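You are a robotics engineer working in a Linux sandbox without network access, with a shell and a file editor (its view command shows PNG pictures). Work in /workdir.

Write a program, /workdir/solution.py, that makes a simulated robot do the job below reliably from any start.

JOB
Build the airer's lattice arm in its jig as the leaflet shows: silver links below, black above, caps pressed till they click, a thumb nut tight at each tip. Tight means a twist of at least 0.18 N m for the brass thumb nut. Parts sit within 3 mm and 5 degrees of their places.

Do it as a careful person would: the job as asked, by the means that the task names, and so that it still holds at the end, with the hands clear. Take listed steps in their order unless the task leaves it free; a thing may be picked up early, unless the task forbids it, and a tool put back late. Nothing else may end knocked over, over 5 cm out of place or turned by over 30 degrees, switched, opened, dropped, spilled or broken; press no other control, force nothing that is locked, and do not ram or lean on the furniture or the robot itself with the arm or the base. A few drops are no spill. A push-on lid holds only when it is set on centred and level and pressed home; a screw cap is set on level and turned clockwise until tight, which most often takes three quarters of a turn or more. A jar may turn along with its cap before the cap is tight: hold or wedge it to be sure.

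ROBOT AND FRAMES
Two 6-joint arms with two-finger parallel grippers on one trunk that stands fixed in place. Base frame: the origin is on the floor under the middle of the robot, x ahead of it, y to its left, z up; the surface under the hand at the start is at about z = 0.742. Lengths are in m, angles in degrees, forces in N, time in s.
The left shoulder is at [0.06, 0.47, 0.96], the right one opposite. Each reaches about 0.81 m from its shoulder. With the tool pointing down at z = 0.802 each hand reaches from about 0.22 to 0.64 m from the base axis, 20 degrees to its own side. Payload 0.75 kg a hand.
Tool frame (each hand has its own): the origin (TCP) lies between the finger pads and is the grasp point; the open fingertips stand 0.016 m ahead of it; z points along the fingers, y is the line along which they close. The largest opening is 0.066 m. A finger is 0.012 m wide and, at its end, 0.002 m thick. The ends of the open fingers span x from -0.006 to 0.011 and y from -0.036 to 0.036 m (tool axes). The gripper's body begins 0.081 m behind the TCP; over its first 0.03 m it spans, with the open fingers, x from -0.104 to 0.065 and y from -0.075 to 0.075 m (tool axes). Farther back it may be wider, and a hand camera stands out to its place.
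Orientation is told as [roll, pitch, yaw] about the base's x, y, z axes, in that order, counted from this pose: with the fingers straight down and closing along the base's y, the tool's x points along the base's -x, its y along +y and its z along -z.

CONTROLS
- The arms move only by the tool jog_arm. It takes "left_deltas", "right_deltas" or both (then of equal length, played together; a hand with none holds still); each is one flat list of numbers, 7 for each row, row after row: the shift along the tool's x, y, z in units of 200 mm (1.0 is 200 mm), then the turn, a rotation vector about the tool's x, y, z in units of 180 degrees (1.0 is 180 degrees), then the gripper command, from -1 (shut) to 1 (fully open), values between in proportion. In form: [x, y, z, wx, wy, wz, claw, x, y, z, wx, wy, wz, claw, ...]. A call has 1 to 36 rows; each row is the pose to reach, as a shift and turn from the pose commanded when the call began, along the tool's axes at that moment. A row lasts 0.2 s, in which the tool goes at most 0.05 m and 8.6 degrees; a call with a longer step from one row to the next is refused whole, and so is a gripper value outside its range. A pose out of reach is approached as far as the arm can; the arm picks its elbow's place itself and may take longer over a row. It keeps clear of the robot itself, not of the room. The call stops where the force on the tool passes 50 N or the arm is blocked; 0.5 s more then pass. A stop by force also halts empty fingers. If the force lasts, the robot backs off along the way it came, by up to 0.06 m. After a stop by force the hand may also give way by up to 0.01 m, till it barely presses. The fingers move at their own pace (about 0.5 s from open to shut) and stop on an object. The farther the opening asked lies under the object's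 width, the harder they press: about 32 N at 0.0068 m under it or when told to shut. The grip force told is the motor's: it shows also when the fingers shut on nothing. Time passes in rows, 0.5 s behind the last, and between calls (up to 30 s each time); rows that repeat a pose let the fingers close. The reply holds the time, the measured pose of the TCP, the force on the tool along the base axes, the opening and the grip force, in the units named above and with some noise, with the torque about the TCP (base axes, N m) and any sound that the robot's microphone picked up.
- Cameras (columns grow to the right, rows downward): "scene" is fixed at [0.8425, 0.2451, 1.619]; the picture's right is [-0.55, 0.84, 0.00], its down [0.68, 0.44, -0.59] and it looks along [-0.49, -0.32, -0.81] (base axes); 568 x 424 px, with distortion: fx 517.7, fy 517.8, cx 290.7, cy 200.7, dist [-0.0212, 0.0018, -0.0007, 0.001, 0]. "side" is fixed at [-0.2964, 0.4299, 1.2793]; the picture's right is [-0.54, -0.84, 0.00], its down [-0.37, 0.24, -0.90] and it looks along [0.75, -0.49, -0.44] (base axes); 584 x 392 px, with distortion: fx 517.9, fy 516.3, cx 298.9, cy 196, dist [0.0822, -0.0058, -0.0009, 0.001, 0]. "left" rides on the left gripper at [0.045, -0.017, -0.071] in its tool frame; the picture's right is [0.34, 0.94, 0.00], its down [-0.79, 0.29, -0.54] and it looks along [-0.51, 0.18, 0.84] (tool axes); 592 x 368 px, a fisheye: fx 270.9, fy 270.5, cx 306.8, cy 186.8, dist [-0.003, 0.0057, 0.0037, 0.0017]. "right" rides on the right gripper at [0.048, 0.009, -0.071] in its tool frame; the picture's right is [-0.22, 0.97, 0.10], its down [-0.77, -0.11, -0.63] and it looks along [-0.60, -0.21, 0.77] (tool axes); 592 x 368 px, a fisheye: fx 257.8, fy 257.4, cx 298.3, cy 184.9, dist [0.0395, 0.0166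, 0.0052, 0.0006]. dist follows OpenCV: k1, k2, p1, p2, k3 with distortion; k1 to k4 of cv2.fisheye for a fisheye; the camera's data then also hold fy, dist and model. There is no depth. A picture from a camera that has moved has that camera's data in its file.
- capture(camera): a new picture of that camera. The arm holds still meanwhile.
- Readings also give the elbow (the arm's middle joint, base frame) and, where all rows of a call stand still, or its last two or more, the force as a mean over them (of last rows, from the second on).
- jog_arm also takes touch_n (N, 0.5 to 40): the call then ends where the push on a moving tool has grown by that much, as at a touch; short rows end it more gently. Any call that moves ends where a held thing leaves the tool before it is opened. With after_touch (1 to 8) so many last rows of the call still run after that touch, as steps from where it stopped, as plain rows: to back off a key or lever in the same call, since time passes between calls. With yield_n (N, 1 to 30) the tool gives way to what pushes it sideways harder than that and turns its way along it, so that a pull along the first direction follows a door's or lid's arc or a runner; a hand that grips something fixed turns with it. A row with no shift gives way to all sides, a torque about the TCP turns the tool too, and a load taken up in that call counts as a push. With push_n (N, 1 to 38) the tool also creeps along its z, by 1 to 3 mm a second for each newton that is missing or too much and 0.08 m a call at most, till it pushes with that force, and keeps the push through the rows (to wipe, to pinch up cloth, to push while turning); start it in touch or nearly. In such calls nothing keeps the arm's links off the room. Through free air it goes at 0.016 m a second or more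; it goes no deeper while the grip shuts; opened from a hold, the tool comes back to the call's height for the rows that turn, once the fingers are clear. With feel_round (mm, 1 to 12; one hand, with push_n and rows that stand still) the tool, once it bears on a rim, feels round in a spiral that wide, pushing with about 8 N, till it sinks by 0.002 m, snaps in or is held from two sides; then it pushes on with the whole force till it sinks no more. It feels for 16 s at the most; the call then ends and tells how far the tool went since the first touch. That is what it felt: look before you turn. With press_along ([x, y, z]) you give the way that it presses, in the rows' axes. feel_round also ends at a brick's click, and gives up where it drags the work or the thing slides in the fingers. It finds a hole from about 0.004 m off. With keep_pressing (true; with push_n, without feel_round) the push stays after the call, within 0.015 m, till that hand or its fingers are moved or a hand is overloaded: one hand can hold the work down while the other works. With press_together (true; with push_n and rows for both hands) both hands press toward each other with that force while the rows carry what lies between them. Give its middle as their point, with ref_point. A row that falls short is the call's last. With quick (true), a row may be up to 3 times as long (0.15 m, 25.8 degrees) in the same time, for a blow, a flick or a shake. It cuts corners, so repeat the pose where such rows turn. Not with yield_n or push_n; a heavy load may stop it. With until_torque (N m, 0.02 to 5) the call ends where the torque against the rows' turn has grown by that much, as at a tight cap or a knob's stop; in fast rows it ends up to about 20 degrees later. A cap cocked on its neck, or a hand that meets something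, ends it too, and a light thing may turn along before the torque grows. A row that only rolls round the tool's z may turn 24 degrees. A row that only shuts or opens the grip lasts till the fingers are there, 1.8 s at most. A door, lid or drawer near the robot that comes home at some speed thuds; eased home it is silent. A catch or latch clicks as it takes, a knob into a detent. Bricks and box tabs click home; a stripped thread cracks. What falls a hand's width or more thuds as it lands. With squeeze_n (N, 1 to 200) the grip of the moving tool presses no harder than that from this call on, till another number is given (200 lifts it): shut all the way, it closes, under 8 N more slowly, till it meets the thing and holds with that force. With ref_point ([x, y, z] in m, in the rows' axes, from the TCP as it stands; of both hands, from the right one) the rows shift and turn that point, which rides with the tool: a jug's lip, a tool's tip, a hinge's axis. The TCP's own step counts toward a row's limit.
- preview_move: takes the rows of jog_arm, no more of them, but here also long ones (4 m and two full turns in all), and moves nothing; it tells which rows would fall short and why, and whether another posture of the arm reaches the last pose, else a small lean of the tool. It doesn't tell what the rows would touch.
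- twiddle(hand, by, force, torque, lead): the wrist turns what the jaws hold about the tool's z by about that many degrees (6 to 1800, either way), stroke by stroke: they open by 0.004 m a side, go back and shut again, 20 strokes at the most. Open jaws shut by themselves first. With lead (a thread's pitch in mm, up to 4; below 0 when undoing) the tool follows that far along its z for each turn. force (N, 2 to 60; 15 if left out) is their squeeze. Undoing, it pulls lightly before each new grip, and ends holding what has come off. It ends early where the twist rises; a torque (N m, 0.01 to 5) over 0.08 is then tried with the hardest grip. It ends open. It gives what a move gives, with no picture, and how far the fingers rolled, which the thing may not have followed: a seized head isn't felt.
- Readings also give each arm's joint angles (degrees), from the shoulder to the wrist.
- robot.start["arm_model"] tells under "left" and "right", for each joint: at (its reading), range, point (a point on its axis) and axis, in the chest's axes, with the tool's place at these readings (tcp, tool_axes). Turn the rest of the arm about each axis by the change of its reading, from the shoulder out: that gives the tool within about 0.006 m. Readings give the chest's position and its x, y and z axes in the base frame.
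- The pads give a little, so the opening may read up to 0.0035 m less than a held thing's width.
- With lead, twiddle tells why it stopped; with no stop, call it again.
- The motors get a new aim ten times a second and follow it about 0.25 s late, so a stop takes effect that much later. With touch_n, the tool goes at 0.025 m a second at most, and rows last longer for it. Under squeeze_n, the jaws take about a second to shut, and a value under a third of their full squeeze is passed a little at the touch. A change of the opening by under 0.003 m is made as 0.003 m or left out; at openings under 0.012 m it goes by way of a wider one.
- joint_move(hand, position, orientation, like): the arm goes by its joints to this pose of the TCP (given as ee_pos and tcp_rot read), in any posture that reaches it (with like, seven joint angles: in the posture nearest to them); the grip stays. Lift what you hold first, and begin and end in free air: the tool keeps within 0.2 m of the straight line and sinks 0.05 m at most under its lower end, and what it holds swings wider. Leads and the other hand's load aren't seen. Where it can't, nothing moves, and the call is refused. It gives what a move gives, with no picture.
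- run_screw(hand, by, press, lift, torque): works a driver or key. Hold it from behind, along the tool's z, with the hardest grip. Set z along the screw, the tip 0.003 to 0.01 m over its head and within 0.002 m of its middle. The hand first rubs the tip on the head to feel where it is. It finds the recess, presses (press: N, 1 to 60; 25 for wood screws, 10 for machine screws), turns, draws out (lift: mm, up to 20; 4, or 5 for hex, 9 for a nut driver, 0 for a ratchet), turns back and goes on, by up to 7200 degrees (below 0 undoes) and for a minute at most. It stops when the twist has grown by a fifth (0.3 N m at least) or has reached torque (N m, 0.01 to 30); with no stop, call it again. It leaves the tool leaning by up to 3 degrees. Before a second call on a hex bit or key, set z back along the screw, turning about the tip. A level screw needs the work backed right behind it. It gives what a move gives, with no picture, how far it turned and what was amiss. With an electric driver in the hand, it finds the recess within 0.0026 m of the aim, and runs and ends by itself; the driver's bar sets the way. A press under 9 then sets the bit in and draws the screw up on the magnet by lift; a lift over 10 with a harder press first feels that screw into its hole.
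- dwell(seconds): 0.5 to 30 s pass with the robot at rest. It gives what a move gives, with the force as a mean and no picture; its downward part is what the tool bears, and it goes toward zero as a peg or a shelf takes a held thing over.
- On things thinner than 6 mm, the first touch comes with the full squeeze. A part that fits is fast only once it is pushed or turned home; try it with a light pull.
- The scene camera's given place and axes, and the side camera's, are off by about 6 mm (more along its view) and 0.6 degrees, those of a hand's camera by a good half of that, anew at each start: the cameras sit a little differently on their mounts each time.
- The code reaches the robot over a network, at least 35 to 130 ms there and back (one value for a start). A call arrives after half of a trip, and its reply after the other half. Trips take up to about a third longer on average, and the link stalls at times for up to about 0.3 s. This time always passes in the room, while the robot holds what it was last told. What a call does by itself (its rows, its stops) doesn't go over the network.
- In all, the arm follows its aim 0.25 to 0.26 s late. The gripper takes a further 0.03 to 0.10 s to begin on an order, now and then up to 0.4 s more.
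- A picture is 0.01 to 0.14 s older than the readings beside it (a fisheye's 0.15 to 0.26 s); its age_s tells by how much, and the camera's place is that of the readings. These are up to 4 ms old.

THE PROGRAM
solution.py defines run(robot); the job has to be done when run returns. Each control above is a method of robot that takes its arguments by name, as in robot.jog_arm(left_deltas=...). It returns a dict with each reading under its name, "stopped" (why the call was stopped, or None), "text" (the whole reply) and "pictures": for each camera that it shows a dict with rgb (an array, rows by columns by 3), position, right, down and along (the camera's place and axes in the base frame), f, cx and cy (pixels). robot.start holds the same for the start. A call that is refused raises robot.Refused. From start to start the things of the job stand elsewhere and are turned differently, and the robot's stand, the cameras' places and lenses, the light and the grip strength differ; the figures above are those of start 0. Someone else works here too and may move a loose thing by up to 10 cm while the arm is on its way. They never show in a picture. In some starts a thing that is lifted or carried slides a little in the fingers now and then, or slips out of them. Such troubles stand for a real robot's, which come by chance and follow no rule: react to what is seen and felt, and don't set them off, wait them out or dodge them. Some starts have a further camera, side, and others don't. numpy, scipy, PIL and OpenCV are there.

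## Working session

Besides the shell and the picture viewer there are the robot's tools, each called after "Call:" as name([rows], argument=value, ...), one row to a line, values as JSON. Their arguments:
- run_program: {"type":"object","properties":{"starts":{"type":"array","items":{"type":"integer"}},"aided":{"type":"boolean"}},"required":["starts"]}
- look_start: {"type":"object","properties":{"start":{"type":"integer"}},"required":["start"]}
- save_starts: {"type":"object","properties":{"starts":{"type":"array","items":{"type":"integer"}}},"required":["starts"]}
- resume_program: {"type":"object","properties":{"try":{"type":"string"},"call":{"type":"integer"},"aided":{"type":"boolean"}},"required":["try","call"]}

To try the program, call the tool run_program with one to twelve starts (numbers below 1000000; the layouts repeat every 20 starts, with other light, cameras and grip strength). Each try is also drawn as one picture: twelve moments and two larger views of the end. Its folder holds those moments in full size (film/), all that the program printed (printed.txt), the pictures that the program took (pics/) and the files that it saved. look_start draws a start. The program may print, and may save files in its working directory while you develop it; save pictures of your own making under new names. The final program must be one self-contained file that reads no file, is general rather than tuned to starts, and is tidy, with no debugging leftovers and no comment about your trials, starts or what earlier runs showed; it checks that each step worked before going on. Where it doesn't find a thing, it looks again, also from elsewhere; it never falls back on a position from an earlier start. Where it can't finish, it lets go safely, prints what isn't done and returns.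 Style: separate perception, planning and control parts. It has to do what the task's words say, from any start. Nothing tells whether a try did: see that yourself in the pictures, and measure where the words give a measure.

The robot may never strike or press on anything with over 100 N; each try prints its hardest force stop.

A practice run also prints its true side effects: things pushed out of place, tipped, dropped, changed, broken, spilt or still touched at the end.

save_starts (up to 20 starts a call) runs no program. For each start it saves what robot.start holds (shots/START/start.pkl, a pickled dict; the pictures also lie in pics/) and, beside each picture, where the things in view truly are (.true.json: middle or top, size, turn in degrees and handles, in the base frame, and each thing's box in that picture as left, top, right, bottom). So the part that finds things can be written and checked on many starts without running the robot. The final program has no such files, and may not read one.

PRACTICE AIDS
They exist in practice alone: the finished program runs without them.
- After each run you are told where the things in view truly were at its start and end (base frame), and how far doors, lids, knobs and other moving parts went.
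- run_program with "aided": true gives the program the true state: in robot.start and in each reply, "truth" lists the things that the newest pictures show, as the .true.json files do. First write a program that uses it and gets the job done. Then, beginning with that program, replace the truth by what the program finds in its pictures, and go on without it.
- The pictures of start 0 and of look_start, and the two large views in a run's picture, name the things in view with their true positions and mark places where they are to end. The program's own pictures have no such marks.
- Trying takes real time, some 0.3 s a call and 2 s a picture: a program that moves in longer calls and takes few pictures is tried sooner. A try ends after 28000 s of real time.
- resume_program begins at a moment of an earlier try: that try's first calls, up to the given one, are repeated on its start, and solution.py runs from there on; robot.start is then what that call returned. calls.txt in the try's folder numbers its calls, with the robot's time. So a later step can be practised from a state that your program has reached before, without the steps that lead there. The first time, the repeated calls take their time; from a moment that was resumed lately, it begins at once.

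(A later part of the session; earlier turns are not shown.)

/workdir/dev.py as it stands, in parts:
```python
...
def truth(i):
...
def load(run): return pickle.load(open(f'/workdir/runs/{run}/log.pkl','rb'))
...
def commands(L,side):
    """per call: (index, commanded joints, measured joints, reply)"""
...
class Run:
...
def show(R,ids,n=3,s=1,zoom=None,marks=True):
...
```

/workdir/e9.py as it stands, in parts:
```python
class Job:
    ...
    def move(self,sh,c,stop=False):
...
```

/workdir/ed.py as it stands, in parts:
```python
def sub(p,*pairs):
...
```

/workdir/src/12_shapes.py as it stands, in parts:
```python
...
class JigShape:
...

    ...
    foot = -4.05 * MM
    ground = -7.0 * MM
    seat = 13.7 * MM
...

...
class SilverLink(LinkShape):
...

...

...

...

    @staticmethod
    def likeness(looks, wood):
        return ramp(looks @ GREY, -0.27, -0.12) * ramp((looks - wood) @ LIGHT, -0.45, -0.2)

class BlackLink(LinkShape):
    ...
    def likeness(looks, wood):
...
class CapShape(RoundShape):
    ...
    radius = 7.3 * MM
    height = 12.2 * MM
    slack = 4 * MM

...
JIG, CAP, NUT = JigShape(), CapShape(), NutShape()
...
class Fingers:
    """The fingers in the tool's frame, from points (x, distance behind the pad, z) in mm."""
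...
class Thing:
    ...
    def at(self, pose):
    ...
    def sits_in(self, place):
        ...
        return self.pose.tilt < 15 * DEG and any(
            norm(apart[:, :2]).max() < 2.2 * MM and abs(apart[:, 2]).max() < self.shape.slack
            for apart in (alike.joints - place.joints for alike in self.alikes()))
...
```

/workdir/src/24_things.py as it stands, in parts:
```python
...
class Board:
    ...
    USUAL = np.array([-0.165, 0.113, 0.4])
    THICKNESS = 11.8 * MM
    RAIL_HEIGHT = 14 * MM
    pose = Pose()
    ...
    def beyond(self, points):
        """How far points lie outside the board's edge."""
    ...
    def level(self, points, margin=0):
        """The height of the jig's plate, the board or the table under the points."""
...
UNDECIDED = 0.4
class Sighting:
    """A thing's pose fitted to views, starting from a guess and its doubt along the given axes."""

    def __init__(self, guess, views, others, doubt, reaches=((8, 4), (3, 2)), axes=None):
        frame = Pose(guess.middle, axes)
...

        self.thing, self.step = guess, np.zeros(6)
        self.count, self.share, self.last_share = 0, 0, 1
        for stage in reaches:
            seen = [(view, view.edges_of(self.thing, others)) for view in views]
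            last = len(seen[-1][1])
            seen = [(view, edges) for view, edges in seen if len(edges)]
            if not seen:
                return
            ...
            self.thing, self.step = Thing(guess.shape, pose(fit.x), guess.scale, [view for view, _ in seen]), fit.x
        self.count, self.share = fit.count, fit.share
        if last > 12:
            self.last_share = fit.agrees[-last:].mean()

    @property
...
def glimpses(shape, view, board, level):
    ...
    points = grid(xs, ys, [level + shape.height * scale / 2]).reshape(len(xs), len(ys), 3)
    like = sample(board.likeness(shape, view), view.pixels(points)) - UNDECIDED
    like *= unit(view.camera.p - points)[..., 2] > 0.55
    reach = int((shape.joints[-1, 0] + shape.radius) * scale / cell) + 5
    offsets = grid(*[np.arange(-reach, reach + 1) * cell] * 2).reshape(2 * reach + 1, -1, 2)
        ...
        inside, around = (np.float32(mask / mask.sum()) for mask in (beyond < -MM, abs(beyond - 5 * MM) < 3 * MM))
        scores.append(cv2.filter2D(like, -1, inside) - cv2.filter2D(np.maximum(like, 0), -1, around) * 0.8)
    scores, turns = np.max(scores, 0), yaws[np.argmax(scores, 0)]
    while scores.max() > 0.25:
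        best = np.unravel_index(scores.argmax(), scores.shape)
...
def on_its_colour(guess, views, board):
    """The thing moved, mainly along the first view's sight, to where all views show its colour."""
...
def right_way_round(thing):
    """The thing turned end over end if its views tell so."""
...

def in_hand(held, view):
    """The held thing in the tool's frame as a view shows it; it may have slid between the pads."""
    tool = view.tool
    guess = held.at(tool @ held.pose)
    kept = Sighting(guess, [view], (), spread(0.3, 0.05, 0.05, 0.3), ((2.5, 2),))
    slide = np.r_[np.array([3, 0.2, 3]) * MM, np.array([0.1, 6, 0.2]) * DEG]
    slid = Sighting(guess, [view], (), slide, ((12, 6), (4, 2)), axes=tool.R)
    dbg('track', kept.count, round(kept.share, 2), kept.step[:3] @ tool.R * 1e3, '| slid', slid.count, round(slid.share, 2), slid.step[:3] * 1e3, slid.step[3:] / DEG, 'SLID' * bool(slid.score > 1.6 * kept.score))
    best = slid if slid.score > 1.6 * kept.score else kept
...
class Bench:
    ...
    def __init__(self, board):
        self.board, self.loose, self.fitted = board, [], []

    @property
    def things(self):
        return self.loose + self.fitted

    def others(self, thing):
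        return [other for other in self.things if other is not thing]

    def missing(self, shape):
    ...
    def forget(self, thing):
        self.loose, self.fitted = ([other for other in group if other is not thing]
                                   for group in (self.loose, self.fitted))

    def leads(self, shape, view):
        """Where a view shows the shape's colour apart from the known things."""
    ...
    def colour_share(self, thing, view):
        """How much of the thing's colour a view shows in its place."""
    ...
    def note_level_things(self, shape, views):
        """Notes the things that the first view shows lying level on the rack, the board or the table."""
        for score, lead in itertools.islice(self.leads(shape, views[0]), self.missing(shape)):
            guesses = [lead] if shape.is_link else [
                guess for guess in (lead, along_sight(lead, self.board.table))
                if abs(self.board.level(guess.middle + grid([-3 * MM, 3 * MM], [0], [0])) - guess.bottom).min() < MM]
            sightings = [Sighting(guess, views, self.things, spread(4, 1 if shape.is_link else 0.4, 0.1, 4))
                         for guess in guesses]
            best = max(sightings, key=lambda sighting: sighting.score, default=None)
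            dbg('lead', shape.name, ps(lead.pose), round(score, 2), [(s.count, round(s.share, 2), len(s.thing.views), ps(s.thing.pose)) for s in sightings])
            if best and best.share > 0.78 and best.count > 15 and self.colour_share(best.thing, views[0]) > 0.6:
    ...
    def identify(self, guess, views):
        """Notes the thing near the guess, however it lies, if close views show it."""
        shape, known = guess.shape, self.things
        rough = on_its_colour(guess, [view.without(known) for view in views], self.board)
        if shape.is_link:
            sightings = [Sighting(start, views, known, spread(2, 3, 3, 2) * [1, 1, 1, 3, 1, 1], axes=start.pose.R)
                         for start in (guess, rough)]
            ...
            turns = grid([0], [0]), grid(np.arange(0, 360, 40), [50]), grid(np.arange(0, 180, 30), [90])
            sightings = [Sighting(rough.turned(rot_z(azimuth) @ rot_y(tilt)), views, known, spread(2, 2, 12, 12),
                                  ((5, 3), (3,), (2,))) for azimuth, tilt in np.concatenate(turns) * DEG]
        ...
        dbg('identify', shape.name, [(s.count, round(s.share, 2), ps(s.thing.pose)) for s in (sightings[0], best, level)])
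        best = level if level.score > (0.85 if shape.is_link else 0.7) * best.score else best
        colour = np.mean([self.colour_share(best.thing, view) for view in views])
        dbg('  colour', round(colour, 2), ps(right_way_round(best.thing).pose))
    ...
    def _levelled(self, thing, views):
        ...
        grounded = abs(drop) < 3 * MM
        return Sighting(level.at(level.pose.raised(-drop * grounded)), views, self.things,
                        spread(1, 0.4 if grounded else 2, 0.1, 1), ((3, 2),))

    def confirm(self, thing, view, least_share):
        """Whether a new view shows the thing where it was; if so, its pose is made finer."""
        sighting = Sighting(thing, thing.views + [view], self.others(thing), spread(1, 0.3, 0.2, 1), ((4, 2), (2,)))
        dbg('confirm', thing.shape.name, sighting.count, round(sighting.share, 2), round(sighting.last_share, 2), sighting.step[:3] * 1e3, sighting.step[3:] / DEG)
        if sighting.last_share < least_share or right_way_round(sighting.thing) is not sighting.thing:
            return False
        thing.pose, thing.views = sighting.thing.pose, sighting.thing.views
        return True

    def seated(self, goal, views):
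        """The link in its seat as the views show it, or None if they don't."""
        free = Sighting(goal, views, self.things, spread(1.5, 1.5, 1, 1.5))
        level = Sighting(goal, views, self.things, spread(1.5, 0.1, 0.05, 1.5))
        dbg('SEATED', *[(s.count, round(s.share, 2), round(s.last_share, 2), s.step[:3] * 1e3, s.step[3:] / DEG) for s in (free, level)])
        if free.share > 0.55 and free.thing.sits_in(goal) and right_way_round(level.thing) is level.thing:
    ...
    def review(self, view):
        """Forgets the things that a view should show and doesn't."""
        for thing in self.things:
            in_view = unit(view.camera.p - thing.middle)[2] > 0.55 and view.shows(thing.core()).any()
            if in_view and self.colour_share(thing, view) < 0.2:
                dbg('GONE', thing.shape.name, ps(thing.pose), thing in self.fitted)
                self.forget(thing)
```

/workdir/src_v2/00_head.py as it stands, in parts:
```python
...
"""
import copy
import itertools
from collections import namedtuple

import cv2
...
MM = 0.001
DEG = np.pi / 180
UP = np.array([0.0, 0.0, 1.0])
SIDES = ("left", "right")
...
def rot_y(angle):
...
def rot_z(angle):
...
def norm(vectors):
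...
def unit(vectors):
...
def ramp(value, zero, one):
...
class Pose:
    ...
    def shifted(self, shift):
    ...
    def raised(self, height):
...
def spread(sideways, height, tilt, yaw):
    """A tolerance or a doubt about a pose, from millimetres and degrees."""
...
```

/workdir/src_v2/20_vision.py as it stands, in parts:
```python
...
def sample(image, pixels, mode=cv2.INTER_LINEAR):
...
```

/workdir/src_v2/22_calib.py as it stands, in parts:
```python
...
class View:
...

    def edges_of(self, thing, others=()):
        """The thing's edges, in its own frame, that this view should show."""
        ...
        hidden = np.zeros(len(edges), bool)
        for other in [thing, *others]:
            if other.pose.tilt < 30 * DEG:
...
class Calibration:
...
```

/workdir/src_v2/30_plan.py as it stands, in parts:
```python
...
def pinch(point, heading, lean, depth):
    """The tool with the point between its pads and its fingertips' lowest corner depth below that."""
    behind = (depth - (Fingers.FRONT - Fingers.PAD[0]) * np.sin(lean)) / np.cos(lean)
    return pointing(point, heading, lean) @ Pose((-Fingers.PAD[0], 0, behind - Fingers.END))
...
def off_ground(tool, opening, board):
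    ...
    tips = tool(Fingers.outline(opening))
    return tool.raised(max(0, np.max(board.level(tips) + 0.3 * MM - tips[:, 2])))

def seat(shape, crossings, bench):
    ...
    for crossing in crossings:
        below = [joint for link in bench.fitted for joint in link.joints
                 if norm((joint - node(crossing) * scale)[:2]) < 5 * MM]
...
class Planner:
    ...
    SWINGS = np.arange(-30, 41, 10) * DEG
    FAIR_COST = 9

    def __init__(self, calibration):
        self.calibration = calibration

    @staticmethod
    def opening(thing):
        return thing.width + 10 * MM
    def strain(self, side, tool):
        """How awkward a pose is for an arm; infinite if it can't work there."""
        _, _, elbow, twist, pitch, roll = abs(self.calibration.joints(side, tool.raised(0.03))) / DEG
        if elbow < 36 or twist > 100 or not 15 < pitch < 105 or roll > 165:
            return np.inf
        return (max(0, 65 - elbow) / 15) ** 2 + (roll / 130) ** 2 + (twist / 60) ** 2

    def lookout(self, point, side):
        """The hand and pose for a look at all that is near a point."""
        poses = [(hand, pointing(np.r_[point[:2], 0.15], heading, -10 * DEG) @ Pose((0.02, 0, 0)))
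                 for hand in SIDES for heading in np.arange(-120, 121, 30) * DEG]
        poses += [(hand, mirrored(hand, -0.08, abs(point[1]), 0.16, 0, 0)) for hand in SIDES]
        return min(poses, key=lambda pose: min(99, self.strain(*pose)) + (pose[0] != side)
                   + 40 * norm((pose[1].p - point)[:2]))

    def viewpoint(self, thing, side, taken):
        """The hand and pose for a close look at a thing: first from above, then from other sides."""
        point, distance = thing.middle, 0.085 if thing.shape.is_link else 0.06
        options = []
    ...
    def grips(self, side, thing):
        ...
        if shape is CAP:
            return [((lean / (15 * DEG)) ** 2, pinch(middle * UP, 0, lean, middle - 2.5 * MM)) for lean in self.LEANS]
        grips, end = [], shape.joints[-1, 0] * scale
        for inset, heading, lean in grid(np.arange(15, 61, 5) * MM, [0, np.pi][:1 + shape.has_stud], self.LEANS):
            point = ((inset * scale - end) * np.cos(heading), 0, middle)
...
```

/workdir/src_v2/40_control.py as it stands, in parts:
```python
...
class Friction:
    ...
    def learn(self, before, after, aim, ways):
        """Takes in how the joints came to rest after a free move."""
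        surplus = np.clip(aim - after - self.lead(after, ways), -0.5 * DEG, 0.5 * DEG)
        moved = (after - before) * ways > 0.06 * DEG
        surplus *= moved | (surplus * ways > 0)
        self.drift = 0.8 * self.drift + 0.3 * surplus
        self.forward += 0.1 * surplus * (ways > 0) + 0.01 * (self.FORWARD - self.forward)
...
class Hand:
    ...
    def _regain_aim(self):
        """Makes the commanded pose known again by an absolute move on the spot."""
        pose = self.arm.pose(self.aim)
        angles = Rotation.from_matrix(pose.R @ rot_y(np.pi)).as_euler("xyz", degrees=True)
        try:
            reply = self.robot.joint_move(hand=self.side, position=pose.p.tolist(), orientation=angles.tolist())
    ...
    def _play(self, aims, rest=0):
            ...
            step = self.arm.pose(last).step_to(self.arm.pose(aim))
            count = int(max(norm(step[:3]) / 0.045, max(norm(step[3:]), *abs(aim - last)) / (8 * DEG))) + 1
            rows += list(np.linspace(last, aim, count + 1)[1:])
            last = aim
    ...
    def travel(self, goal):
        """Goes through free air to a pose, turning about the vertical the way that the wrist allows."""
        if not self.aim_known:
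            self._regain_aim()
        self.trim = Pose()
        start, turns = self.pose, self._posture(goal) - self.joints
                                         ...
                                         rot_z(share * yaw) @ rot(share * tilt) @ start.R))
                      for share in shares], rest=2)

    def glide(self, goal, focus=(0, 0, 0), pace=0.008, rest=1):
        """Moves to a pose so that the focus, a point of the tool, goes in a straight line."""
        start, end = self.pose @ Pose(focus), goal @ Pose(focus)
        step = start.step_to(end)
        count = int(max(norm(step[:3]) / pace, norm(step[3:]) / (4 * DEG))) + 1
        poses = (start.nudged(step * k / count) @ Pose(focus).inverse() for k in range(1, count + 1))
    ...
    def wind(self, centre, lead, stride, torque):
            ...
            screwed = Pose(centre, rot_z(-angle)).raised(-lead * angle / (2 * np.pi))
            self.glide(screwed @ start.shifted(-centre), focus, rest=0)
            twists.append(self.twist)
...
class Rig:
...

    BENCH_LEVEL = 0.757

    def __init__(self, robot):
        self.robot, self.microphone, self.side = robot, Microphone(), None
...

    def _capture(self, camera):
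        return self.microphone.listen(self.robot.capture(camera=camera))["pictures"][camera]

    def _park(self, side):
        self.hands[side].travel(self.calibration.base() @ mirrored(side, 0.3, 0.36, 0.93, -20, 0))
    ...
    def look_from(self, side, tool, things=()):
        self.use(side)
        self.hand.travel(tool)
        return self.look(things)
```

```bash
cd /workdir && awk -F'[][]' '($2>=133 && $2<=141) || ($2>=229 && $2<=236) || ($2>=432 && $2<=439)|| ($2>=448 && $2<=454)' runs/018_start15/dev.txt | cut -c1-200;  awk -F'[][]' '($2>=245 && $2<=253)' runs/018_start11/dev.txt | cut -c1-200; python - <<'E'
from dev import *
for run in('018_start0','018_start11','018_start15'):
    L=load(run); c=[r for n,k,r in L if n=='capture']; print(c[20]['text'],[round(list(r['pictures'].values())[0]['age_s'],2) for r in c[20:32]])
R=Run('018_start15'); show(R,[231,235,435,438],2,1)
E
```

```text
[133] look left True 55 0.96 [-0.06 -0.18  0.15] [-0.04  0.01 -0.01]
[133] identify short silver link [(188, 0.85, '(-131.2 309.5 8.1 y72.4 t0.7)'), (188, 0.85, '(-131.2 309.5 8.1 y72.4 t0.7)'), (188, 0.84, '(-131.2 309.4 8.1 y72.3 t0.0)')]
[133]   colour 0.8 (-131.2 309.4 8.1 y-107.7 t0.0)
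[133] === PLAN short silver link left 6.4 lean 0 [-0.78  0.   12.6 ] False (-131.2 309.4 8.1 y-107.7 t0.0) (-136.3 28.0 -2.0 y90.0 t0.0)
[136] look left False 55 0.96 [0. 0. 0.] [-0. -0. -0.]
[136] confirm short silver link 290 0.86 0.93 [ 0.1  -0.17 -0.02] [-0.05  0.03  0.23]
[138]   settle [ 2.57 -1.56  1.64] [-0.09 -0.41 -0.09]
[139]   settle [-1.02  0.6  -1.46] [0.54 0.57 0.  ]
[140] look left False 55 0.96 [-0.  0. -0.] [ 0.  0. -0.]
[140] confirm short silver link 305 0.67 0.09 [ 0.05  0.04 -0.05] [-0.01 -0.    0.01]
[140] !!! TROUBLE the short silver link is not where it was seen
[231] look left False 77 1.0 [-0.  0. -0.] [0. 0. 0.]
[231] confirm short silver link 287 0.85 0.84 [0.25 0.53 0.01] [0.03 0.   0.12]
[233]   settle [2.86 0.08 1.48] [-0.25 -0.52 -0.43]
[234]   settle [-0.07 -0.5   0.1 ] [-0.23  0.31 -0.03]
[235] look left False 77 1.0 [-0.  0.  0.] [ 0. -0. -0.]
[235] confirm short silver link 297 0.65 0.06 [ 0.07  0.26 -0.07] [-0.05  0.02  0.05]
[235] !!! TROUBLE the short silver link is not where it was seen
[432] look right True 85 0.99 [-0.27  0.05  0.2 ] [0.02 0.   0.03]
[432] identify short black link [(221, 0.97, '(-135.8 29.8 -6.1 y89.8 t3.4)'), (221, 0.99, '(-135.8 29.9 -6.1 y89.8 t2.0)'), (219, 0.99, '(-135.8 29.9 -6.3 y89.7 t0.0)')]
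[432]   colour 0.75 (-135.8 29.9 -6.3 y89.7 t0.0)
[432] === PLAN short black link left 0.5 lean 0 [ 0.78  0.   12.6 ] True (-135.8 29.9 -6.3 y-90.3 t0.0) (-25.9 156.0 19.2 y49.7 t0.0)
[435] look left True 138 1.0 [ 0.24 -0.01 -0.13] [0.02 0.02 0.01]
[435] confirm short black link 319 0.94 0.83 [-0.01 -0.16  0.11] [-0.03 -0.01  0.01]
[437]   settle [0.94 0.54 0.35] [-0.01 -0.07 -0.08]
[438] look left True 90 0.99 [ 0.44 -0.06 -0.11] [0.02 0.01 0.02]
[438] confirm short black link 342 0.75 0.21 [ 0.02 -0.    0.04] [ 0.01 -0.   -0.01]
[438] !!! TROUBLE the short black link is not where it was seen
[448] look left True 49 1.0 [-0.09  0.1  -0.12] [0.04 0.01 0.  ]
[448] identify short black link [(92, 0.4, '(-139.8 26.8 5.8 y89.5 t18.8)'), (222, 0.98, '(-135.9 30.4 -6.5 y89.8 t0.5)'), (221, 0.98, '(-135.9 30.3 -6.7 y89.8 t0.0)')]
[448]   colour 1.0 (-135.9 30.3 -6.7 y89.8 t0.0)
[448] === PLAN short black link left 0.5 lean 0 [ 0.78  0.   12.6 ] True (-135.9 30.3 -6.7 y-90.2 t0.0) (-25.9 156.0 19.2 y49.7 t0.0)
[450] look left True 144 1.0 [ 0.07  0.03 -0.24] [0.02 0.04 0.02]
[450] confirm short black link 330 0.96 0.98 [ 0.05 -0.22  0.14] [ 0.09 -0.   -0.05]
[452]   settle [ 0.37  0.29 -0.29] [ 0.19  0.04 -0.18]
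[453] look left True 90 0.98 [ 0.56 -0.11 -0.09] [0.02 0.   0.03]
[453] confirm short black link 349 0.76 0.17 [ 0.03 -0.04  0.03] [ 0.11 -0.01  0.01]
[453] !!! TROUBLE the short black link is not where it was seen
[246] look right True 100 1.0 [-0.11  0.1   0.05] [ 0.06 -0.    0.  ]
[246] SEATED (196, 0.89, 0.86, array([ 0.54, -0.26,  0.27]), array([ 0.07,  0.05, -0.03])) (195, 0.89, 0.86, array([ 0.59, -0.27,  0.15]), array([ 0.  ,  0.  , -0.04]))
[246] SNAP 4
[246] === PLAN long black link right 0.4 lean 5 [-35.25   0.    13.01] True (22.2 -305.7 6.8 y77.0 t0.0) (0.6 53.9 16.7 y50.0 t0.0)
[248] look right True 117 0.76 [ 0.05 -0.14 -0.18] [-0.09 -0.02 -0.01]
[248] confirm long black link 436 0.95 0.96 [-0.12 -0.23  0.12] [ 0.02  0.   -0.  ]
[250]   settle [1.83 0.64 2.94] [ 0.03 -0.6   0.33]
[251]   settle [-0.78  0.24 -1.59] [-0.13  0.26 -0.15]
[252] look right False 117 0.76 [-0.  0. -0.] [-0. -0.  0.]
[252] confirm long black link 454 0.73 0.1 [0.04 0.05 0.03] [ 0.02 -0.   -0.02]
[252] !!! TROUBLE the long black link is not where it was seen
taken [0.21, 0.2, 0.21, 0.21, 0.19, 0.2, 0.19, 0.2, 0.21, 0.21, 0.19, 0.18]
taken [0.22, 0.2, 0.23, 0.22, 0.23, 0.2, 0.22, 0.23, 0.23, 0.23, 0.23, 0.22]
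taken [0.18, 0.17, 0.18, 0.23, 0.17, 0.17, 0.19, 0.18, 0.17, 0.17, 0.24, 0.19]
```

View /workdir/v/a.png

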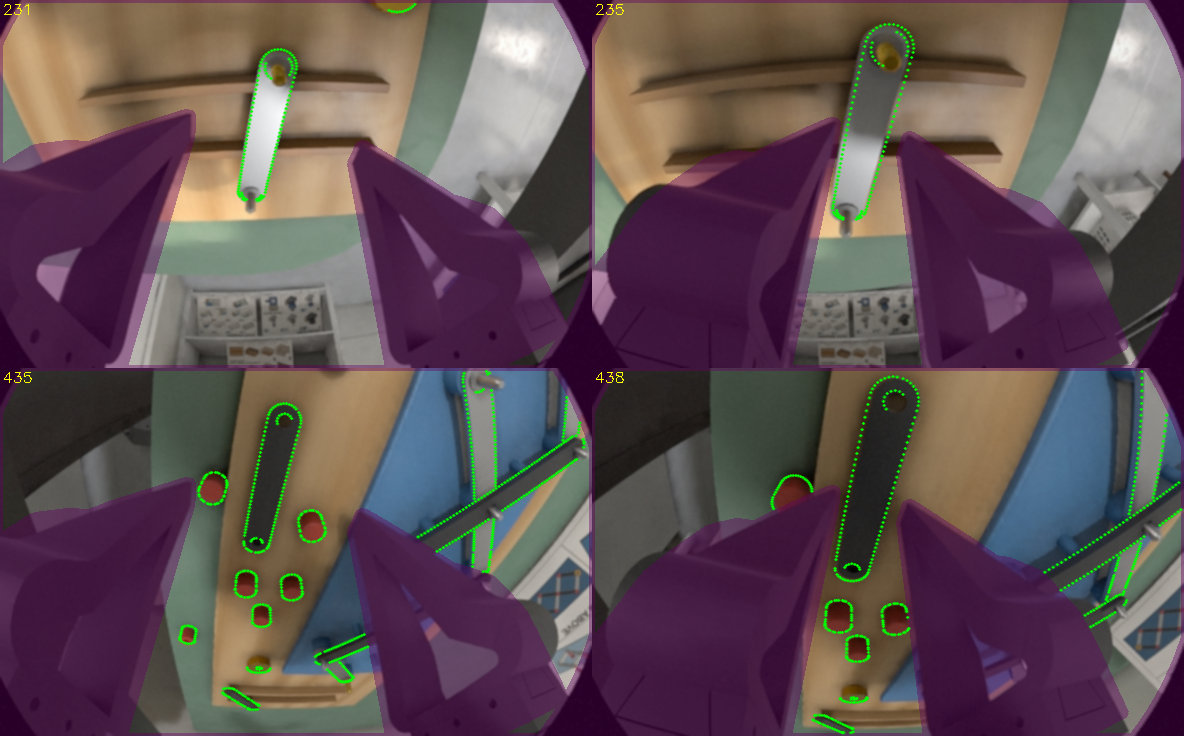

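```bash
cd /workdir && cat >> dev.py <<'E'
def snap(run,n=None):
    """the Job of a snapshot (latest if n is None)"""
    ns=sorted(int(f.split('snap')[1][:-4]) for f in glob.glob(f'/workdir/runs/{run}/snap*.pkl')); n=max(k for k in ns if n is None or k<=n)
    class U(pickle.Unpickler):
        def persistent_load(s,k):
            if isinstance(k,tuple): return np.load(f'/workdir/runs/{run}/big{k[1]}.npz')['a'].astype(k[2])
            return None if k in('robot','refused') else globals()[k]
    return U(open(f'/workdir/runs/{run}/snap{n}.pkl','rb')).load()
E
cat > t38.py <<'E'
from dev import *
for run,n in (('018_start0',421),('018_start11',470),('018_start15',400)):
    J=snap(run,n); cal=J.rig.calibration; L=load(run); print('==',run,len(cal.sightings))
    H={}
    for side in SIDES:
        A,C=commands(L,side); ways=np.zeros(6); last=C[0][2]; H[side]=[]
        for i,c,q,r in C:
            ways=np.where(abs(q-last)>.04*DEG,np.sign(q-last),ways); H[side].append((i,q,ways,c-q,q-last,len(L[i][1].get(side+'_deltas',[]))//7)); last=q
    rows=[]
    for side,q,seen,W in cal.sightings:
        h=[h for h in H[side] if np.array_equal(h[1],q)]
        if not h: continue
        h=h[0]; miss,S=cal._in_jig(side,q,seen); o=cal.ERRORS[side].start+5; rows.append((side,h,miss,S,S[:,o:o+6],W))
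    P=np.r_[cal.JIG_SPREAD,cal.ARM_SPREAD,cal.ARM_SPREAD]
    for name,f,sd in (('none',lambda h:np.zeros(6),1),('backlash',lambda h:h[2]*DEG,.2),('torque',lambda h:h[3],.3),('stale',lambda h:h[4]*(h[5]==1),.3)):
        I=np.diag(np.r_[P,[sd]*12]**-2.); b=-I@np.r_[cal.x,np.zeros(12)]; SS=[]
        for side,h,miss,S,Sq,W in rows:
            E=np.zeros((6,12)); k=6*(side=='right'); E[:,k:k+6]=Sq*f(h); S2=np.c_[S,E]; I+=S2.T@W@S2; b-=S2.T@W@miss; SS.append(S2)
        x=np.linalg.solve(I,b); chi=[(r[2]+S2@x)@r[5]@(r[2]+S2@x) for r,S2 in zip(rows,SS)]
        print(name,round(np.mean(chi),2),x[49:],np.sqrt(np.diag(np.linalg.inv(I)))[49:55])
E
python t38.py
```

```text
== 018_start0 77
none 3.58 [0. 0. 0. 0. 0. 0. 0. 0. 0. 0. 0. 0.] [1. 1. 1. 1. 1. 1.]
backlash 3.42 [ 0.01 -0.01 -0.01  0.   -0.01 -0.    0.01 -0.01 -0.   -0.01 -0.01 -0.03] [0.01 0.01 0.01 0.02 0.02 0.02]
torque 3.39 [ 0.11 -0.01 -0.01  0.09 -0.01 -0.01  0.1  -0.01  0.02 -0.01 -0.03 -0.02] [0.06 0.01 0.04 0.09 0.05 0.07]
stale 3.23 [ 0.02 -0.04  0.4  -0.02 -0.12  0.02  0.05 -0.27 -0.05 -0.03 -0.07 -0.17] [0.19 0.22 0.17 0.29 0.28 0.28]
== 018_start11 78
none 5.09 [0. 0. 0. 0. 0. 0. 0. 0. 0. 0. 0. 0.] [1. 1. 1. 1. 1. 1.]
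backlash 4.91 [ 0.01  0.   -0.02 -0.02 -0.   -0.01  0.01  0.02  0.01 -0.02  0.01 -0.01] [0.01 0.01 0.01 0.02 0.02 0.02]
torque 4.74 [ 0.14 -0.   -0.04  0.04 -0.16  0.08  0.03  0.01  0.01 -0.03  0.07 -0.01] [0.07 0.01 0.03 0.1  0.05 0.09]
stale 4.83 [ 0.    0.06 -0.15 -0.04 -0.23  0.01  0.24 -0.22  0.11 -0.13 -0.22 -0.29] [0.29 0.18 0.19 0.29 0.27 0.3 ]
== 018_start15 71
none 3.6 [0. 0. 0. 0. 0. 0. 0. 0. 0. 0. 0. 0.] [1. 1. 1. 1. 1. 1.]
backlash 3.58 [ 0.01  0.    0.    0.    0.    0.   -0.   -0.    0.   -0.01  0.   -0.02] [0.01 0.01 0.01 0.02 0.02 0.02]
torque 3.42 [ 0.12  0.01 -0.03  0.16  0.01 -0.11  0.01 -0.   -0.01 -0.01 -0.01 -0.02] [0.07 0.01 0.03 0.1  0.05 0.08]
stale 3.51 [-0.04 -0.24  0.03  0.04 -0.16  0.02 -0.   -0.03  0.04 -0.01 -0.06  0.01] [0.3  0.14 0.29 0.22 0.16 0.3 ]
```

```bash
cd /workdir && ls runs/018_start0 | grep -v -E "^(big|snap)"; ls runs/018_start0/film | head -30; cat > t39.py <<'E'
from dev import *
import re
# rack height from truth
r=[]
for i in range(40):
    T=truth(i); d={}
    for t in T: d.setdefault(t['name'],[]).append(t)
    s=max(d['long silver link'][0]['size'])/.166
    f=np.array([t['foot_top_z'] for t in d['red pivot cap']])*1e3; f=f[f[:,1]-f[:,0]<15.5]; b=f[f[:,0]>f[:,0].max()-3]; tb=f[f[:,0]<f[:,0].max()-8]
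    r.append((s,np.median([t['foot_top_z'][0] for t in d['long black link']])*1e3-b[:,0].mean(),b[:,0].mean()-tb[:,0].mean() if len(tb) else np.nan,np.mean(b[:,1]-b[:,0])))
r=np.array(r)
for k in (1,2,3):
    ok=np.isfinite(r[:,k]); print(np.polyfit(r[ok,0],r[ok,k],1),np.mean(r[ok,k]/r[ok,0]),np.mean(r[ok,k]))
E
python t39.py; grep -h "identify" runs/01[78]*/dev.txt | cut -c1-170 | head -60
```

```text
calls.txt
dev.txt
film
film.png
keep.pkl
log.pkl
pics
printed.txt
solution.py
00_0s.png
01_61s.png
02_124s.png
03_198s.png
04_318s.png
05_494s.png
06_800s.png
07_985s.png
08_1220s.png
09_1503s.png
10_1854s.png
11_2227s.png
[3.84 9.64] 13.470967447605364 13.5
[2.04 9.44] 11.418637659239188 11.5
[14.63 -1.83] 12.799888923570787 12.85
[38] identify cap [(106, 0.95, '(-183.8 -10.3 -18.2 y-5.3 t1.9)'), (106, 0.95, '(-183.8 -10.3 -18.2 y-5.3 t1.9)'), (106, 0.95, '(-184.0 -10.1 -18.3 y-5.3 t0.0)')]
[155] identify short silver link [(189, 0.87, '(-127.8 305.5 7.6 y85.1 t0.3)'), (189, 0.87, '(-127.8 305.5 7.6 y85.1 t0.3)'), (190, 0.88, '(-127.8 305.5 7.6 y85.1 t0.0)')
[192] identify short silver link [(189, 0.86, '(-137.6 39.0 -0.1 y105.3 t0.3)'), (192, 0.87, '(-137.6 39.0 -0.1 y105.2 t0.3)'), (190, 0.88, '(-137.6 39.0 -0.2 y105.3 t0.0
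[711] identify cap [(92, 0.78, '(-88.7 39.9 -5.6 y1.2 t0.1)'), (93, 0.79, '(-88.3 37.3 -4.5 y119.5 t20.7)'), (83, 0.7, '(-88.7 40.0 -6.3 y119.5 t0.0)')]
[746] identify cap [(75, 0.63, '(-128.9 62.1 -6.4 y-0.6 t12.6)'), (75, 0.63, '(-128.9 62.1 -6.4 y-0.6 t12.6)'), (80, 0.7, '(-129.7 64.3 -6.2 y-0.5 t0.0)')]
[800] identify cap [(88, 0.79, '(-183.6 -10.7 -17.0 y2.3 t7.2)'), (89, 0.8, '(-183.3 -10.7 -16.9 y-155.7 t9.2)'), (86, 0.76, '(-184.7 -11.1 -17.7 y-155.7 t0.0)')]
[840] identify cap [(83, 0.72, '(-183.8 -10.9 -16.8 y-2.4 t7.6)'), (94, 0.85, '(-183.8 -11.3 -16.9 y-160.5 t7.0)'), (82, 0.72, '(-184.9 -11.3 -17.5 y-160.5 t0.0)')]
[1058] identify cap [(90, 0.74, '(-136.7 -91.9 -5.9 y1.7 t5.5)'), (95, 0.83, '(-136.6 -91.5 -5.9 y-119.0 t7.0)'), (90, 0.74, '(-137.5 -92.5 -6.1 y-119.0 t0.0)')]
[39] identify cap [(96, 0.86, '(-166.5 -33.5 -17.6 y-6.9 t1.4)'), (96, 0.86, '(-166.5 -33.5 -17.6 y-6.9 t1.4)'), (89, 0.79, '(-166.5 -33.5 -17.9 y-6.9 t0.0)')]
[46] identify thumb nut [(72, 0.52, '(-167.3 200.8 -11.7 y2.3 t18.7)'), (78, 0.76, '(-164.4 199.9 -9.6 y162.3 t49.9)'), (51, 0.4, '(-170.1 202.4 -11.0 y162.3 t0.0)')]
[166] identify short silver link [(175, 0.83, '(-136.0 123.7 0.2 y90.0 t0.2)'), (175, 0.83, '(-136.0 123.7 0.2 y90.0 t0.2)'), (172, 0.8, '(-136.0 123.7 0.1 y90.0 t0.0)')]
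[262] identify long black link [(331, 0.92, '(21.9 -305.6 7.7 y77.1 t0.2)'), (332, 0.92, '(21.9 -305.6 7.7 y77.1 t0.1)'), (332, 0.92, '(21.9 -305.6 7.7 y77.1 t0.0)')]
[731] identify cap [(111, 0.97, '(-178.7 -151.9 -16.9 y-2.1 t1.0)'), (109, 0.99, '(-178.7 -151.9 -16.9 y157.2 t1.6)'), (109, 0.97, '(-178.8 -151.8 -17.1 y157.2 t0.0)')]
[745] identify cap [(117, 0.99, '(-91.5 -132.2 -6.4 y10.5 t0.6)'), (117, 0.99, '(-91.5 -132.2 -6.4 y10.5 t0.6)'), (114, 0.98, '(-91.4 -132.3 -6.4 y10.5 t0.0)')]
[813] identify cap [(110, 1.0, '(-178.9 -152.0 -16.7 y0.1 t1.4)'), (110, 1.0, '(-178.9 -152.0 -16.7 y0.1 t1.4)'), (108, 0.97, '(-179.0 -151.9 -17.0 y0.1 t0.0)')]
[865] identify cap [(80, 0.71, '(-168.1 -34.6 -17.3 y4.0 t2.6)'), (80, 0.71, '(-168.1 -34.6 -17.3 y4.0 t2.6)'), (80, 0.73, '(-167.9 -34.5 -17.9 y4.0 t0.0)')]
[880] identify cap [(74, 0.65, '(-168.3 -34.6 -16.8 y5.4 t2.5)'), (74, 0.65, '(-168.3 -34.6 -16.8 y5.4 t2.5)'), (74, 0.67, '(-168.1 -34.3 -17.9 y5.4 t0.0)')]
[895] identify cap [(72, 0.64, '(-167.8 -34.6 -17.6 y4.3 t2.6)'), (72, 0.64, '(-167.8 -34.6 -17.6 y4.3 t2.6)'), (74, 0.67, '(-167.9 -34.5 -18.0 y4.3 t0.0)')]
[910] identify cap [(69, 0.62, '(-168.2 -34.6 -17.4 y-3.9 t3.1)'), (69, 0.62, '(-168.2 -34.6 -17.4 y-3.9 t3.1)'), (75, 0.69, '(-167.8 -34.3 -18.1 y-3.9 t0.0)')]
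[925] identify cap [(72, 0.64, '(-167.4 -34.1 -17.6 y-9.3 t1.7)'), (72, 0.64, '(-167.4 -34.1 -17.6 y-9.3 t1.7)'), (74, 0.65, '(-167.6 -34.2 -18.0 y-9.3 t0.0)')]
[940] identify cap [(67, 0.6, '(-167.3 -34.3 -17.5 y-9.1 t4.2)'), (67, 0.6, '(-167.3 -34.3 -17.5 y-9.1 t4.2)'), (64, 0.57, '(-167.6 -34.4 -18.0 y-9.1 t0.0)')]
[955] identify cap [(74, 0.69, '(-167.6 -34.7 -17.5 y-9.1 t3.2)'), (74, 0.69, '(-167.6 -34.7 -17.5 y-9.1 t3.2)'), (77, 0.7, '(-167.7 -34.5 -18.0 y-9.1 t0.0)')]
[970] identify cap [(70, 0.64, '(-167.8 -34.6 -17.6 y4.5 t3.5)'), (70, 0.64, '(-167.8 -34.6 -17.6 y4.5 t3.5)'), (66, 0.59, '(-167.5 -34.4 -18.1 y4.5 t0.0)')]
[985] identify cap [(70, 0.64, '(-167.9 -34.7 -17.4 y1.2 t3.3)'), (70, 0.64, '(-167.9 -34.7 -17.4 y1.2 t3.3)'), (68, 0.62, '(-167.8 -34.4 -18.0 y1.2 t0.0)')]
[1000] identify cap [(77, 0.69, '(-167.7 -34.6 -17.5 y-9.4 t3.0)'), (77, 0.69, '(-167.7 -34.6 -17.5 y-9.4 t3.0)'), (78, 0.7, '(-167.8 -34.5 -17.9 y-9.4 t0.0)')]
[1015] identify cap [(68, 0.61, '(-168.3 -35.1 -16.1 y-0.1 t2.3)'), (68, 0.61, '(-168.3 -35.1 -16.1 y-0.1 t2.3)'), (65, 0.58, '(-167.9 -34.7 -18.1 y-0.1 t0.0)')]
[38] identify cap [(102, 0.83, '(-168.9 20.0 -17.2 y3.4 t1.9)'), (102, 0.83, '(-168.9 20.0 -17.2 y3.4 t1.9)'), (100, 0.83, '(-169.0 20.0 -17.6 y3.4 t0.0)')]
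[133] identify short silver link [(188, 0.85, '(-131.2 309.5 8.1 y72.4 t0.7)'), (188, 0.85, '(-131.2 309.5 8.1 y72.4 t0.7)'), (188, 0.84, '(-131.2 309.4 8.1 y72.3 t0.0)')
[150] identify short silver link [(193, 0.87, '(-131.2 309.5 7.9 y72.4 t0.5)'), (194, 0.87, '(-131.2 309.5 7.9 y72.4 t0.5)'), (197, 0.89, '(-131.2 309.5 7.9 y72.3 t0.0)')
[186] identify short silver link [(181, 0.81, '(-136.5 29.2 -0.1 y90.1 t1.0)'), (181, 0.81, '(-136.5 29.2 -0.1 y90.1 t1.0)'), (185, 0.81, '(-136.4 29.2 -0.4 y90.1 t0.0)')
[245] identify short silver link [(191, 0.87, '(-65.8 308.4 7.0 y77.1 t0.8)'), (192, 0.87, '(-65.8 308.4 7.0 y77.1 t0.8)'), (192, 0.87, '(-65.7 308.4 7.0 y77.1 t0.0)')]
[262] identify short silver link [(199, 0.9, '(-65.8 308.2 7.1 y77.1 t0.8)'), (199, 0.9, '(-65.8 308.2 7.1 y77.1 t0.8)'), (198, 0.89, '(-65.8 308.1 7.1 y77.1 t0.0)')]
[397] identify short black link [(208, 0.93, '(-67.9 -302.6 7.2 y105.9 t1.3)'), (208, 0.93, '(-67.9 -302.6 7.2 y105.9 t1.3)'), (207, 0.92, '(-67.9 -302.5 7.1 y105.7 t0.0)
[432] identify short black link [(221, 0.97, '(-135.8 29.8 -6.1 y89.8 t3.4)'), (221, 0.99, '(-135.8 29.9 -6.1 y89.8 t2.0)'), (219, 0.99, '(-135.8 29.9 -6.3 y89.7 t0.0)')]
[448] identify short black link [(92, 0.4, '(-139.8 26.8 5.8 y89.5 t18.8)'), (222, 0.98, '(-135.9 30.4 -6.5 y89.8 t0.5)'), (221, 0.98, '(-135.9 30.3 -6.7 y89.8 t0.0)')]
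[463] identify short black link [(92, 0.4, '(-139.9 27.3 5.8 y89.2 t18.6)'), (220, 0.98, '(-135.9 30.6 -6.6 y89.8 t0.5)'), (224, 0.98, '(-135.9 30.6 -6.7 y89.8 t0.0)')]
[478] identify short black link [(91, 0.39, '(-139.9 26.9 5.9 y89.5 t18.7)'), (218, 0.97, '(-135.9 30.5 -6.6 y89.8 t0.3)'), (221, 0.97, '(-135.9 30.4 -6.7 y89.8 t0.0)')]
[495] identify short black link [(90, 0.39, '(-140.8 25.4 9.1 y90.7 t22.4)'), (214, 0.94, '(-135.9 30.7 -6.5 y89.8 t0.6)'), (209, 0.93, '(-135.9 30.7 -6.6 y89.8 t0.0)')]
[510] identify short black link [(90, 0.39, '(-139.9 26.8 6.3 y89.5 t19.4)'), (221, 0.98, '(-135.9 30.4 -6.4 y89.8 t0.2)'), (223, 0.98, '(-135.9 30.3 -6.5 y89.8 t0.0)')]
[525] identify short black link [(86, 0.37, '(-140.5 27.2 7.7 y88.7 t20.2)'), (224, 0.98, '(-135.8 30.5 -6.7 y89.8 t0.4)'), (222, 0.99, '(-135.8 30.5 -6.8 y89.8 t0.0)')]
[540] identify short black link [(88, 0.38, '(-139.8 27.2 5.8 y89.1 t18.7)'), (225, 0.99, '(-135.9 30.5 -6.6 y89.7 t1.0)'), (225, 0.99, '(-135.8 30.5 -6.7 y89.7 t0.0)')]
[556] identify short black link [(90, 0.39, '(-139.9 26.7 6.2 y89.6 t19.2)'), (223, 0.99, '(-135.8 30.4 -6.6 y89.8 t0.3)'), (224, 0.98, '(-135.8 30.4 -6.7 y89.8 t0.0)')]
[571] identify short black link [(89, 0.39, '(-139.8 26.9 5.9 y89.6 t18.7)'), (220, 0.98, '(-135.9 30.4 -6.5 y89.8 t0.4)'), (222, 0.98, '(-135.9 30.3 -6.6 y89.8 t0.0)')]
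```

```bash
cd /workdir && python - <<'E'
from ed import sub
sub('src/00_head.py','''import copy
import itertools
from collections import namedtuple
''','''import contextlib
import copy
import itertools
import time
from collections import Counter, namedtuple
''')
sub('src/12_shapes.py',
'ground = -7.0 * MM','ground = -6.3 * MM',
'''    height = 12.2 * MM
    slack = 4 * MM''','''    height = 12.4 * MM
    slack = 5 * MM''',
'''    @staticmethod
    def points(points, sign, opening):''','''    ENVELOPE = np.concatenate([np.linspace(a, b, 6) * [1, sign, 1] * MM for sign in (1, -1) for a, b in (
        ((10, 36, 16), (28, 60, -45)), ((28, 60, -45), (28, 60, -100)), ((-6, 36, 16), (-31, 60, -70)),
        ((66, 25, -75), (66, 25, -110)), ((-36, 0, 16), (36, 0, 16)))])

    @staticmethod
    def points(points, sign, opening):''',
'max() < 2.2 * MM and','max() < 3 * MM and')
sub('src/24_things.py',
'''    THICKNESS = 11.8 * MM
    RAIL_HEIGHT = 14 * MM''','''    THICKNESS = 11.2 * MM
    RAIL_HEIGHT = 13.7 * MM''',
'''        self.thing, self.step = guess, np.zeros(6)
        self.count, self.share, self.last_share = 0, 0, 1
        for stage in reaches:
            seen = [(view, view.edges_of(self.thing, others)) for view in views]
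            last = len(seen[-1][1])
            seen = [(view, edges) for view, edges in seen if len(edges)]
''','''        self.thing, self.step, self.count, self.share = guess, np.zeros(6), 0, 0
        for stage in reaches:
            seen = [(view, edges) for view in views if len(edges := view.edges_of(self.thing, screens))]
''',
'def __init__(self, guess, views, others, doubt,','def __init__(self, guess, views, screens, doubt,',
'''        self.count, self.share = fit.count, fit.share
        if last > 12:
            self.last_share = fit.agrees[-last:].mean()
''','''        self.count, self.share = fit.count, fit.share
''',
'''    like = sample(board.likeness(shape, view), view.pixels(points)) - UNDECIDED
    like *= unit(view.camera.p - points)[..., 2] > 0.55
''','''    like = sample(board.likeness(shape, view), view.pixels(points)) - UNDECIDED
    in_range = (unit(view.camera.p - points)[..., 2] > 0.55) & (board.beyond(points) < 0.06)
''',
'''        scores.append(cv2.filter2D(like, -1, inside) - cv2.filter2D(np.maximum(like, 0), -1, around) * 0.8)
    scores, turns = np.max(scores, 0), yaws[np.argmax(scores, 0)]
''','''        scores.append(cv2.filter2D(like * in_range, -1, inside) - cv2.filter2D(np.maximum(like, 0), -1, around) * 0.8)
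    off_board = 0.2 * shape.is_link * ramp(board.beyond(points), 0, 0.04)
    scores, turns = np.max(scores, 0) - off_board, yaws[np.argmax(scores, 0)]
''',
'''        self.board, self.loose, self.fitted = board, [], []

    @property
    def things(self):
        return self.loose + self.fitted

    def others(self, thing):
        return [other for other in self.things if other is not thing]
''','''        self.board, self.loose, self.fitted = board, [], {}

    @property
    def things(self):
        return [*self.loose, *self.fitted.values()]

    def others(self, thing):
        return [other for other in self.things if other is not thing]

    def screens(self, thing=None):
        """All that may hide a thing from a camera."""
        return [self.board, *self.others(thing)]
''',
'''        self.loose, self.fitted = ([other for other in group if other is not thing]
                                   for group in (self.loose, self.fitted))
''','''        self.loose = [other for other in self.loose if other is not thing]
        self.fitted = {step: other for step, other in self.fitted.items() if other is not thing}
''',
'''        for score, lead in itertools.islice(self.leads(shape, views[0]), self.missing(shape)):
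''','''        for _, lead in itertools.islice(self.leads(shape, views[0]), self.missing(shape) + 2):
            if not self.missing(shape):
                return
''',
'Sighting(guess, views, self.things, spread(4,','Sighting(guess, views, self.screens(), spread(4,',
"ps(lead.pose), round(score, 2), [(s","ps(lead.pose), round(_, 2), [(s",
'''        shape, known = guess.shape, self.things
        rough = on_its_colour(guess, [view.without(known) for view in views], self.board)
''','''        shape, screens = guess.shape, self.screens()
        rough = on_its_colour(guess, [view.without(self.things) for view in views], self.board)
''',
'Sighting(start, views, known,','Sighting(start, views, screens,',
'rot_y(tilt)), views, known,','rot_y(tilt)), views, screens,',
'''        best = level if level.score > (0.85 if shape.is_link else 0.7) * best.score else best
''','''        upright_cap = shape is CAP and np.sin(best.thing.pose.tilt) < 0.5
        if upright_cap or level.score > (0.85 if shape.is_link else 0.7) * best.score:
            best = level
''',
'grounded)), views, self.things,','grounded)), views, self.screens(),',
'''    def confirm(self, thing, view, least_share):
        """Whether a new view shows the thing where it was; if so, its pose is made finer."""
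        sighting = Sighting(thing, thing.views + [view], self.others(thing), spread(1, 0.3, 0.2, 1), ((4, 2), (2,)))
        dbg('confirm', thing.shape.name, sighting.count, round(sighting.share, 2), round(sighting.last_share, 2), sighting.step[:3] * 1e3, sighting.step[3:] / DEG)
        if sighting.last_share < least_share or right_way_round(sighting.thing) is not sighting.thing:
            return False
        thing.pose, thing.views = sighting.thing.pose, sighting.thing.views
        return True
''','''    def confirm(self, thing, view):
        """Whether a new view shows the thing as it was; its pose is then made to agree with that view."""
        screens = self.screens(thing)
        in_all = Sighting(thing, thing.views + [view], screens, spread(1, 0.3, 0.2, 1), ((4, 2), (2,))).thing
        in_last = Sighting(in_all, [view], screens, spread(1.5, 0.05, 0.05, 1), ((6, 3), (2,)))
        dbg('confirm', thing.shape.name, in_last.count, round(in_last.share, 2), (in_all.pose.p - thing.pose.p) * 1e3, in_last.step[:3] * 1e3, in_last.step[3:] / DEG, round(self.colour_share(thing, view), 2))
        if in_last.share < 0.45 or self.colour_share(thing, view) < 0.35:
            self.forget(thing)
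            return False
        found = in_all.at(in_last.thing.pose)
        thing.pose, thing.views = right_way_round(found).pose, found.views
        return thing.pose is found.pose
''',
'free = Sighting(goal, views, self.things,','free = Sighting(goal, views, self.screens(),',
'level = Sighting(goal, views, self.things,','level = Sighting(goal, views, self.screens(),',
"round(s.share, 2), round(s.last_share, 2), s.step","round(s.share, 2), s.step",
'''        """Forgets the things that a view should show and doesn't."""
        for thing in self.things:
''','''        """Forgets the loose things and the links that a view should show and doesn't."""
        for thing in self.loose + [link for link in self.fitted.values() if link.shape.is_link]:
''',
"thing in self.fitted)","thing in self.fitted.values())",
'''def in_hand(held, view):
    """The held thing in the tool's frame as a view shows it; it may have slid between the pads."""
    tool = view.tool
    guess = held.at(tool @ held.pose)
    kept = Sighting(guess, [view], (), spread(0.3, 0.05, 0.05, 0.3), ((2.5, 2),))
''','''def in_hand(held, view, just_taken):
    """The held thing in the tool's frame as a view shows it.

    Shutting fingers may push it along the ground, and later it may slide any way between the pads.
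    """
    tool = view.tool
    guess = held.at(tool @ held.pose)
    doubt = spread(0.3, 0.05, 0.05, 0.3) + just_taken * np.array([2 * MM, 0, 0, 0, 0, 0])
    kept = Sighting(guess, [view], (), doubt, ((8, 4), (3, 2)) if just_taken else ((2.5, 2),), rot_z(tool.yaw))
''',
"kept.step[:3] @ tool.R * 1e3","kept.step[:3] * 1e3")
sub('src/22_calib.py',
'def edges_of(self, thing, others=()):','def edges_of(self, thing, screens=()):',
'for other in [thing, *others]:','for other in [thing, *screens]:')
sub('src/30_plan.py',
'board.level(tips) + 0.3 * MM - tips','board.level(tips) - tips',
"(Fingers.FRONT - Fingers.PAD[0]) * np.sin(lean)","(Fingers.FRONT - Fingers.PAD[0]) * abs(np.sin(lean))",
'for link in bench.fitted for','for link in bench.fitted.values() for',
'''    FAIR_COST = 9

    def __init__(self, calibration):
        self.calibration = calibration
''','''    FAIR_COST = 9
    PLATFORM_EDGE = np.array([0.175, np.inf, 0.835])

    def __init__(self, calibration):
        self.calibration = calibration
        self.setbacks = []
''',
'''        """How awkward a pose is for an arm; infinite if it can't work there."""
        _, _, elbow, twist, pitch, roll = abs(self.calibration.joints(side, tool.raised(0.03))) / DEG
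        if elbow < 36 or twist > 100 or not 15 < pitch < 105 or roll > 165:
            return np.inf
        return (max(0, 65 - elbow) / 15) ** 2 + (roll / 130) ** 2 + (twist / 60) ** 2
''','''        """How awkward a pose is for an arm; infinite if it can't work there.

        Nearness to the robot's own platform counts, and so do setbacks that the hand has had in much the same pose.
        """
        joints = self.calibration.joints(side, tool.raised(0.03))
        _, _, elbow, twist, pitch, roll = abs(joints) / DEG
        if elbow < 36 or twist > 100 or not 15 < pitch < 105 or roll > 165:
            return np.inf
        hand = self.calibration.arms[side].pose(joints).raised(-0.03)(Fingers.ENVELOPE)
        room = (hand - self.PLATFORM_EDGE).max(1).min()
        if room < 0:
            return np.inf
        setbacks = sum(other == side and norm((pose.p - tool.p)[:2]) < 0.025 and np.sum(pose.R * tool.R) > 2.93
                       for other, pose in self.setbacks)
        return 1.5 * setbacks + np.sum(np.square(
            [max(0, 65 - elbow) / 15, roll / 130, twist / 60, max(0, 18 * MM - room) / (5 * MM)]))
''',
'''            return [((lean / (15 * DEG)) ** 2, pinch(middle * UP, 0, lean, middle - 2.5 * MM)) for lean in self.LEANS]
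''','''            return [((lean / (15 * DEG)) ** 2, pinch(middle * UP, 0, lean, middle - 2.5 * MM))
                    for lean in (*self.LEANS, -10 * DEG, -20 * DEG)]
''')
sub('src/40_control.py',
'''        """Takes in how the joints came to rest after a free move."""
''','''        """Takes in how the joints came to rest after a free move, also those that moved unasked."""
        ways = np.where((ways == 0) & (abs(after - before) > 0.15 * DEG), np.sign(after - before), ways)
''',
'self.drift = 0.8 * self.drift + 0.3 * surplus','self.drift = 0.9 * self.drift + 0.25 * surplus',
'''            count = int(max(norm(step[:3]) / 0.045, max(norm(step[3:]), *abs(aim - last)) / (8 * DEG))) + 1
''','''            row_turn = (22 if np.array_equal(aim[:5], last[:5]) else 8) * DEG
            count = int(max(norm(step[:3]) / 0.045, max(norm(step[3:]), *abs(aim - last)) / row_turn)) + 1
''',
'''                      for share in shares], rest=2)

    def glide(self, goal, focus=(0, 0, 0), pace=0.008, rest=1):''','''                      for share in shares], rest=2)
        self._regain_aim()

    def glide(self, goal, focus=(0, 0, 0), pace=0.008, turn_pace=4 * DEG, rest=1):''',
'norm(step[3:]) / (4 * DEG))) + 1','norm(step[3:]) / turn_pace)) + 1',
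'''        if not self.aim_known:
            self._regain_aim()
        self.trim''','''        self._regain_aim()
        self.trim''',
'''on the spot."""
''','''on the spot."""
        if self.aim_known:
            return
''',
'start.shifted(-centre), focus, rest=0)','start.shifted(-centre), focus, turn_pace=7.2 * DEG, rest=0)',
'''    BENCH_LEVEL = 0.757
''','''    BENCH_LEVEL = 0.757
    PICTURE_AGE = 0.26
''',
'''    def _capture(self, camera):
''','''    def _capture(self, camera):
        """A picture from after the last move had ended."""
        time.sleep(self.PICTURE_AGE)
''',
'''        self.use(side)
        self.hand.travel(tool)
''','''        """A view from a pose, or from as near to it as the hand gets."""
        self.use(side)
        with contextlib.suppress(Interrupted):
            self.hand.travel(tool)
''')
E
```

```text
(no output)
```

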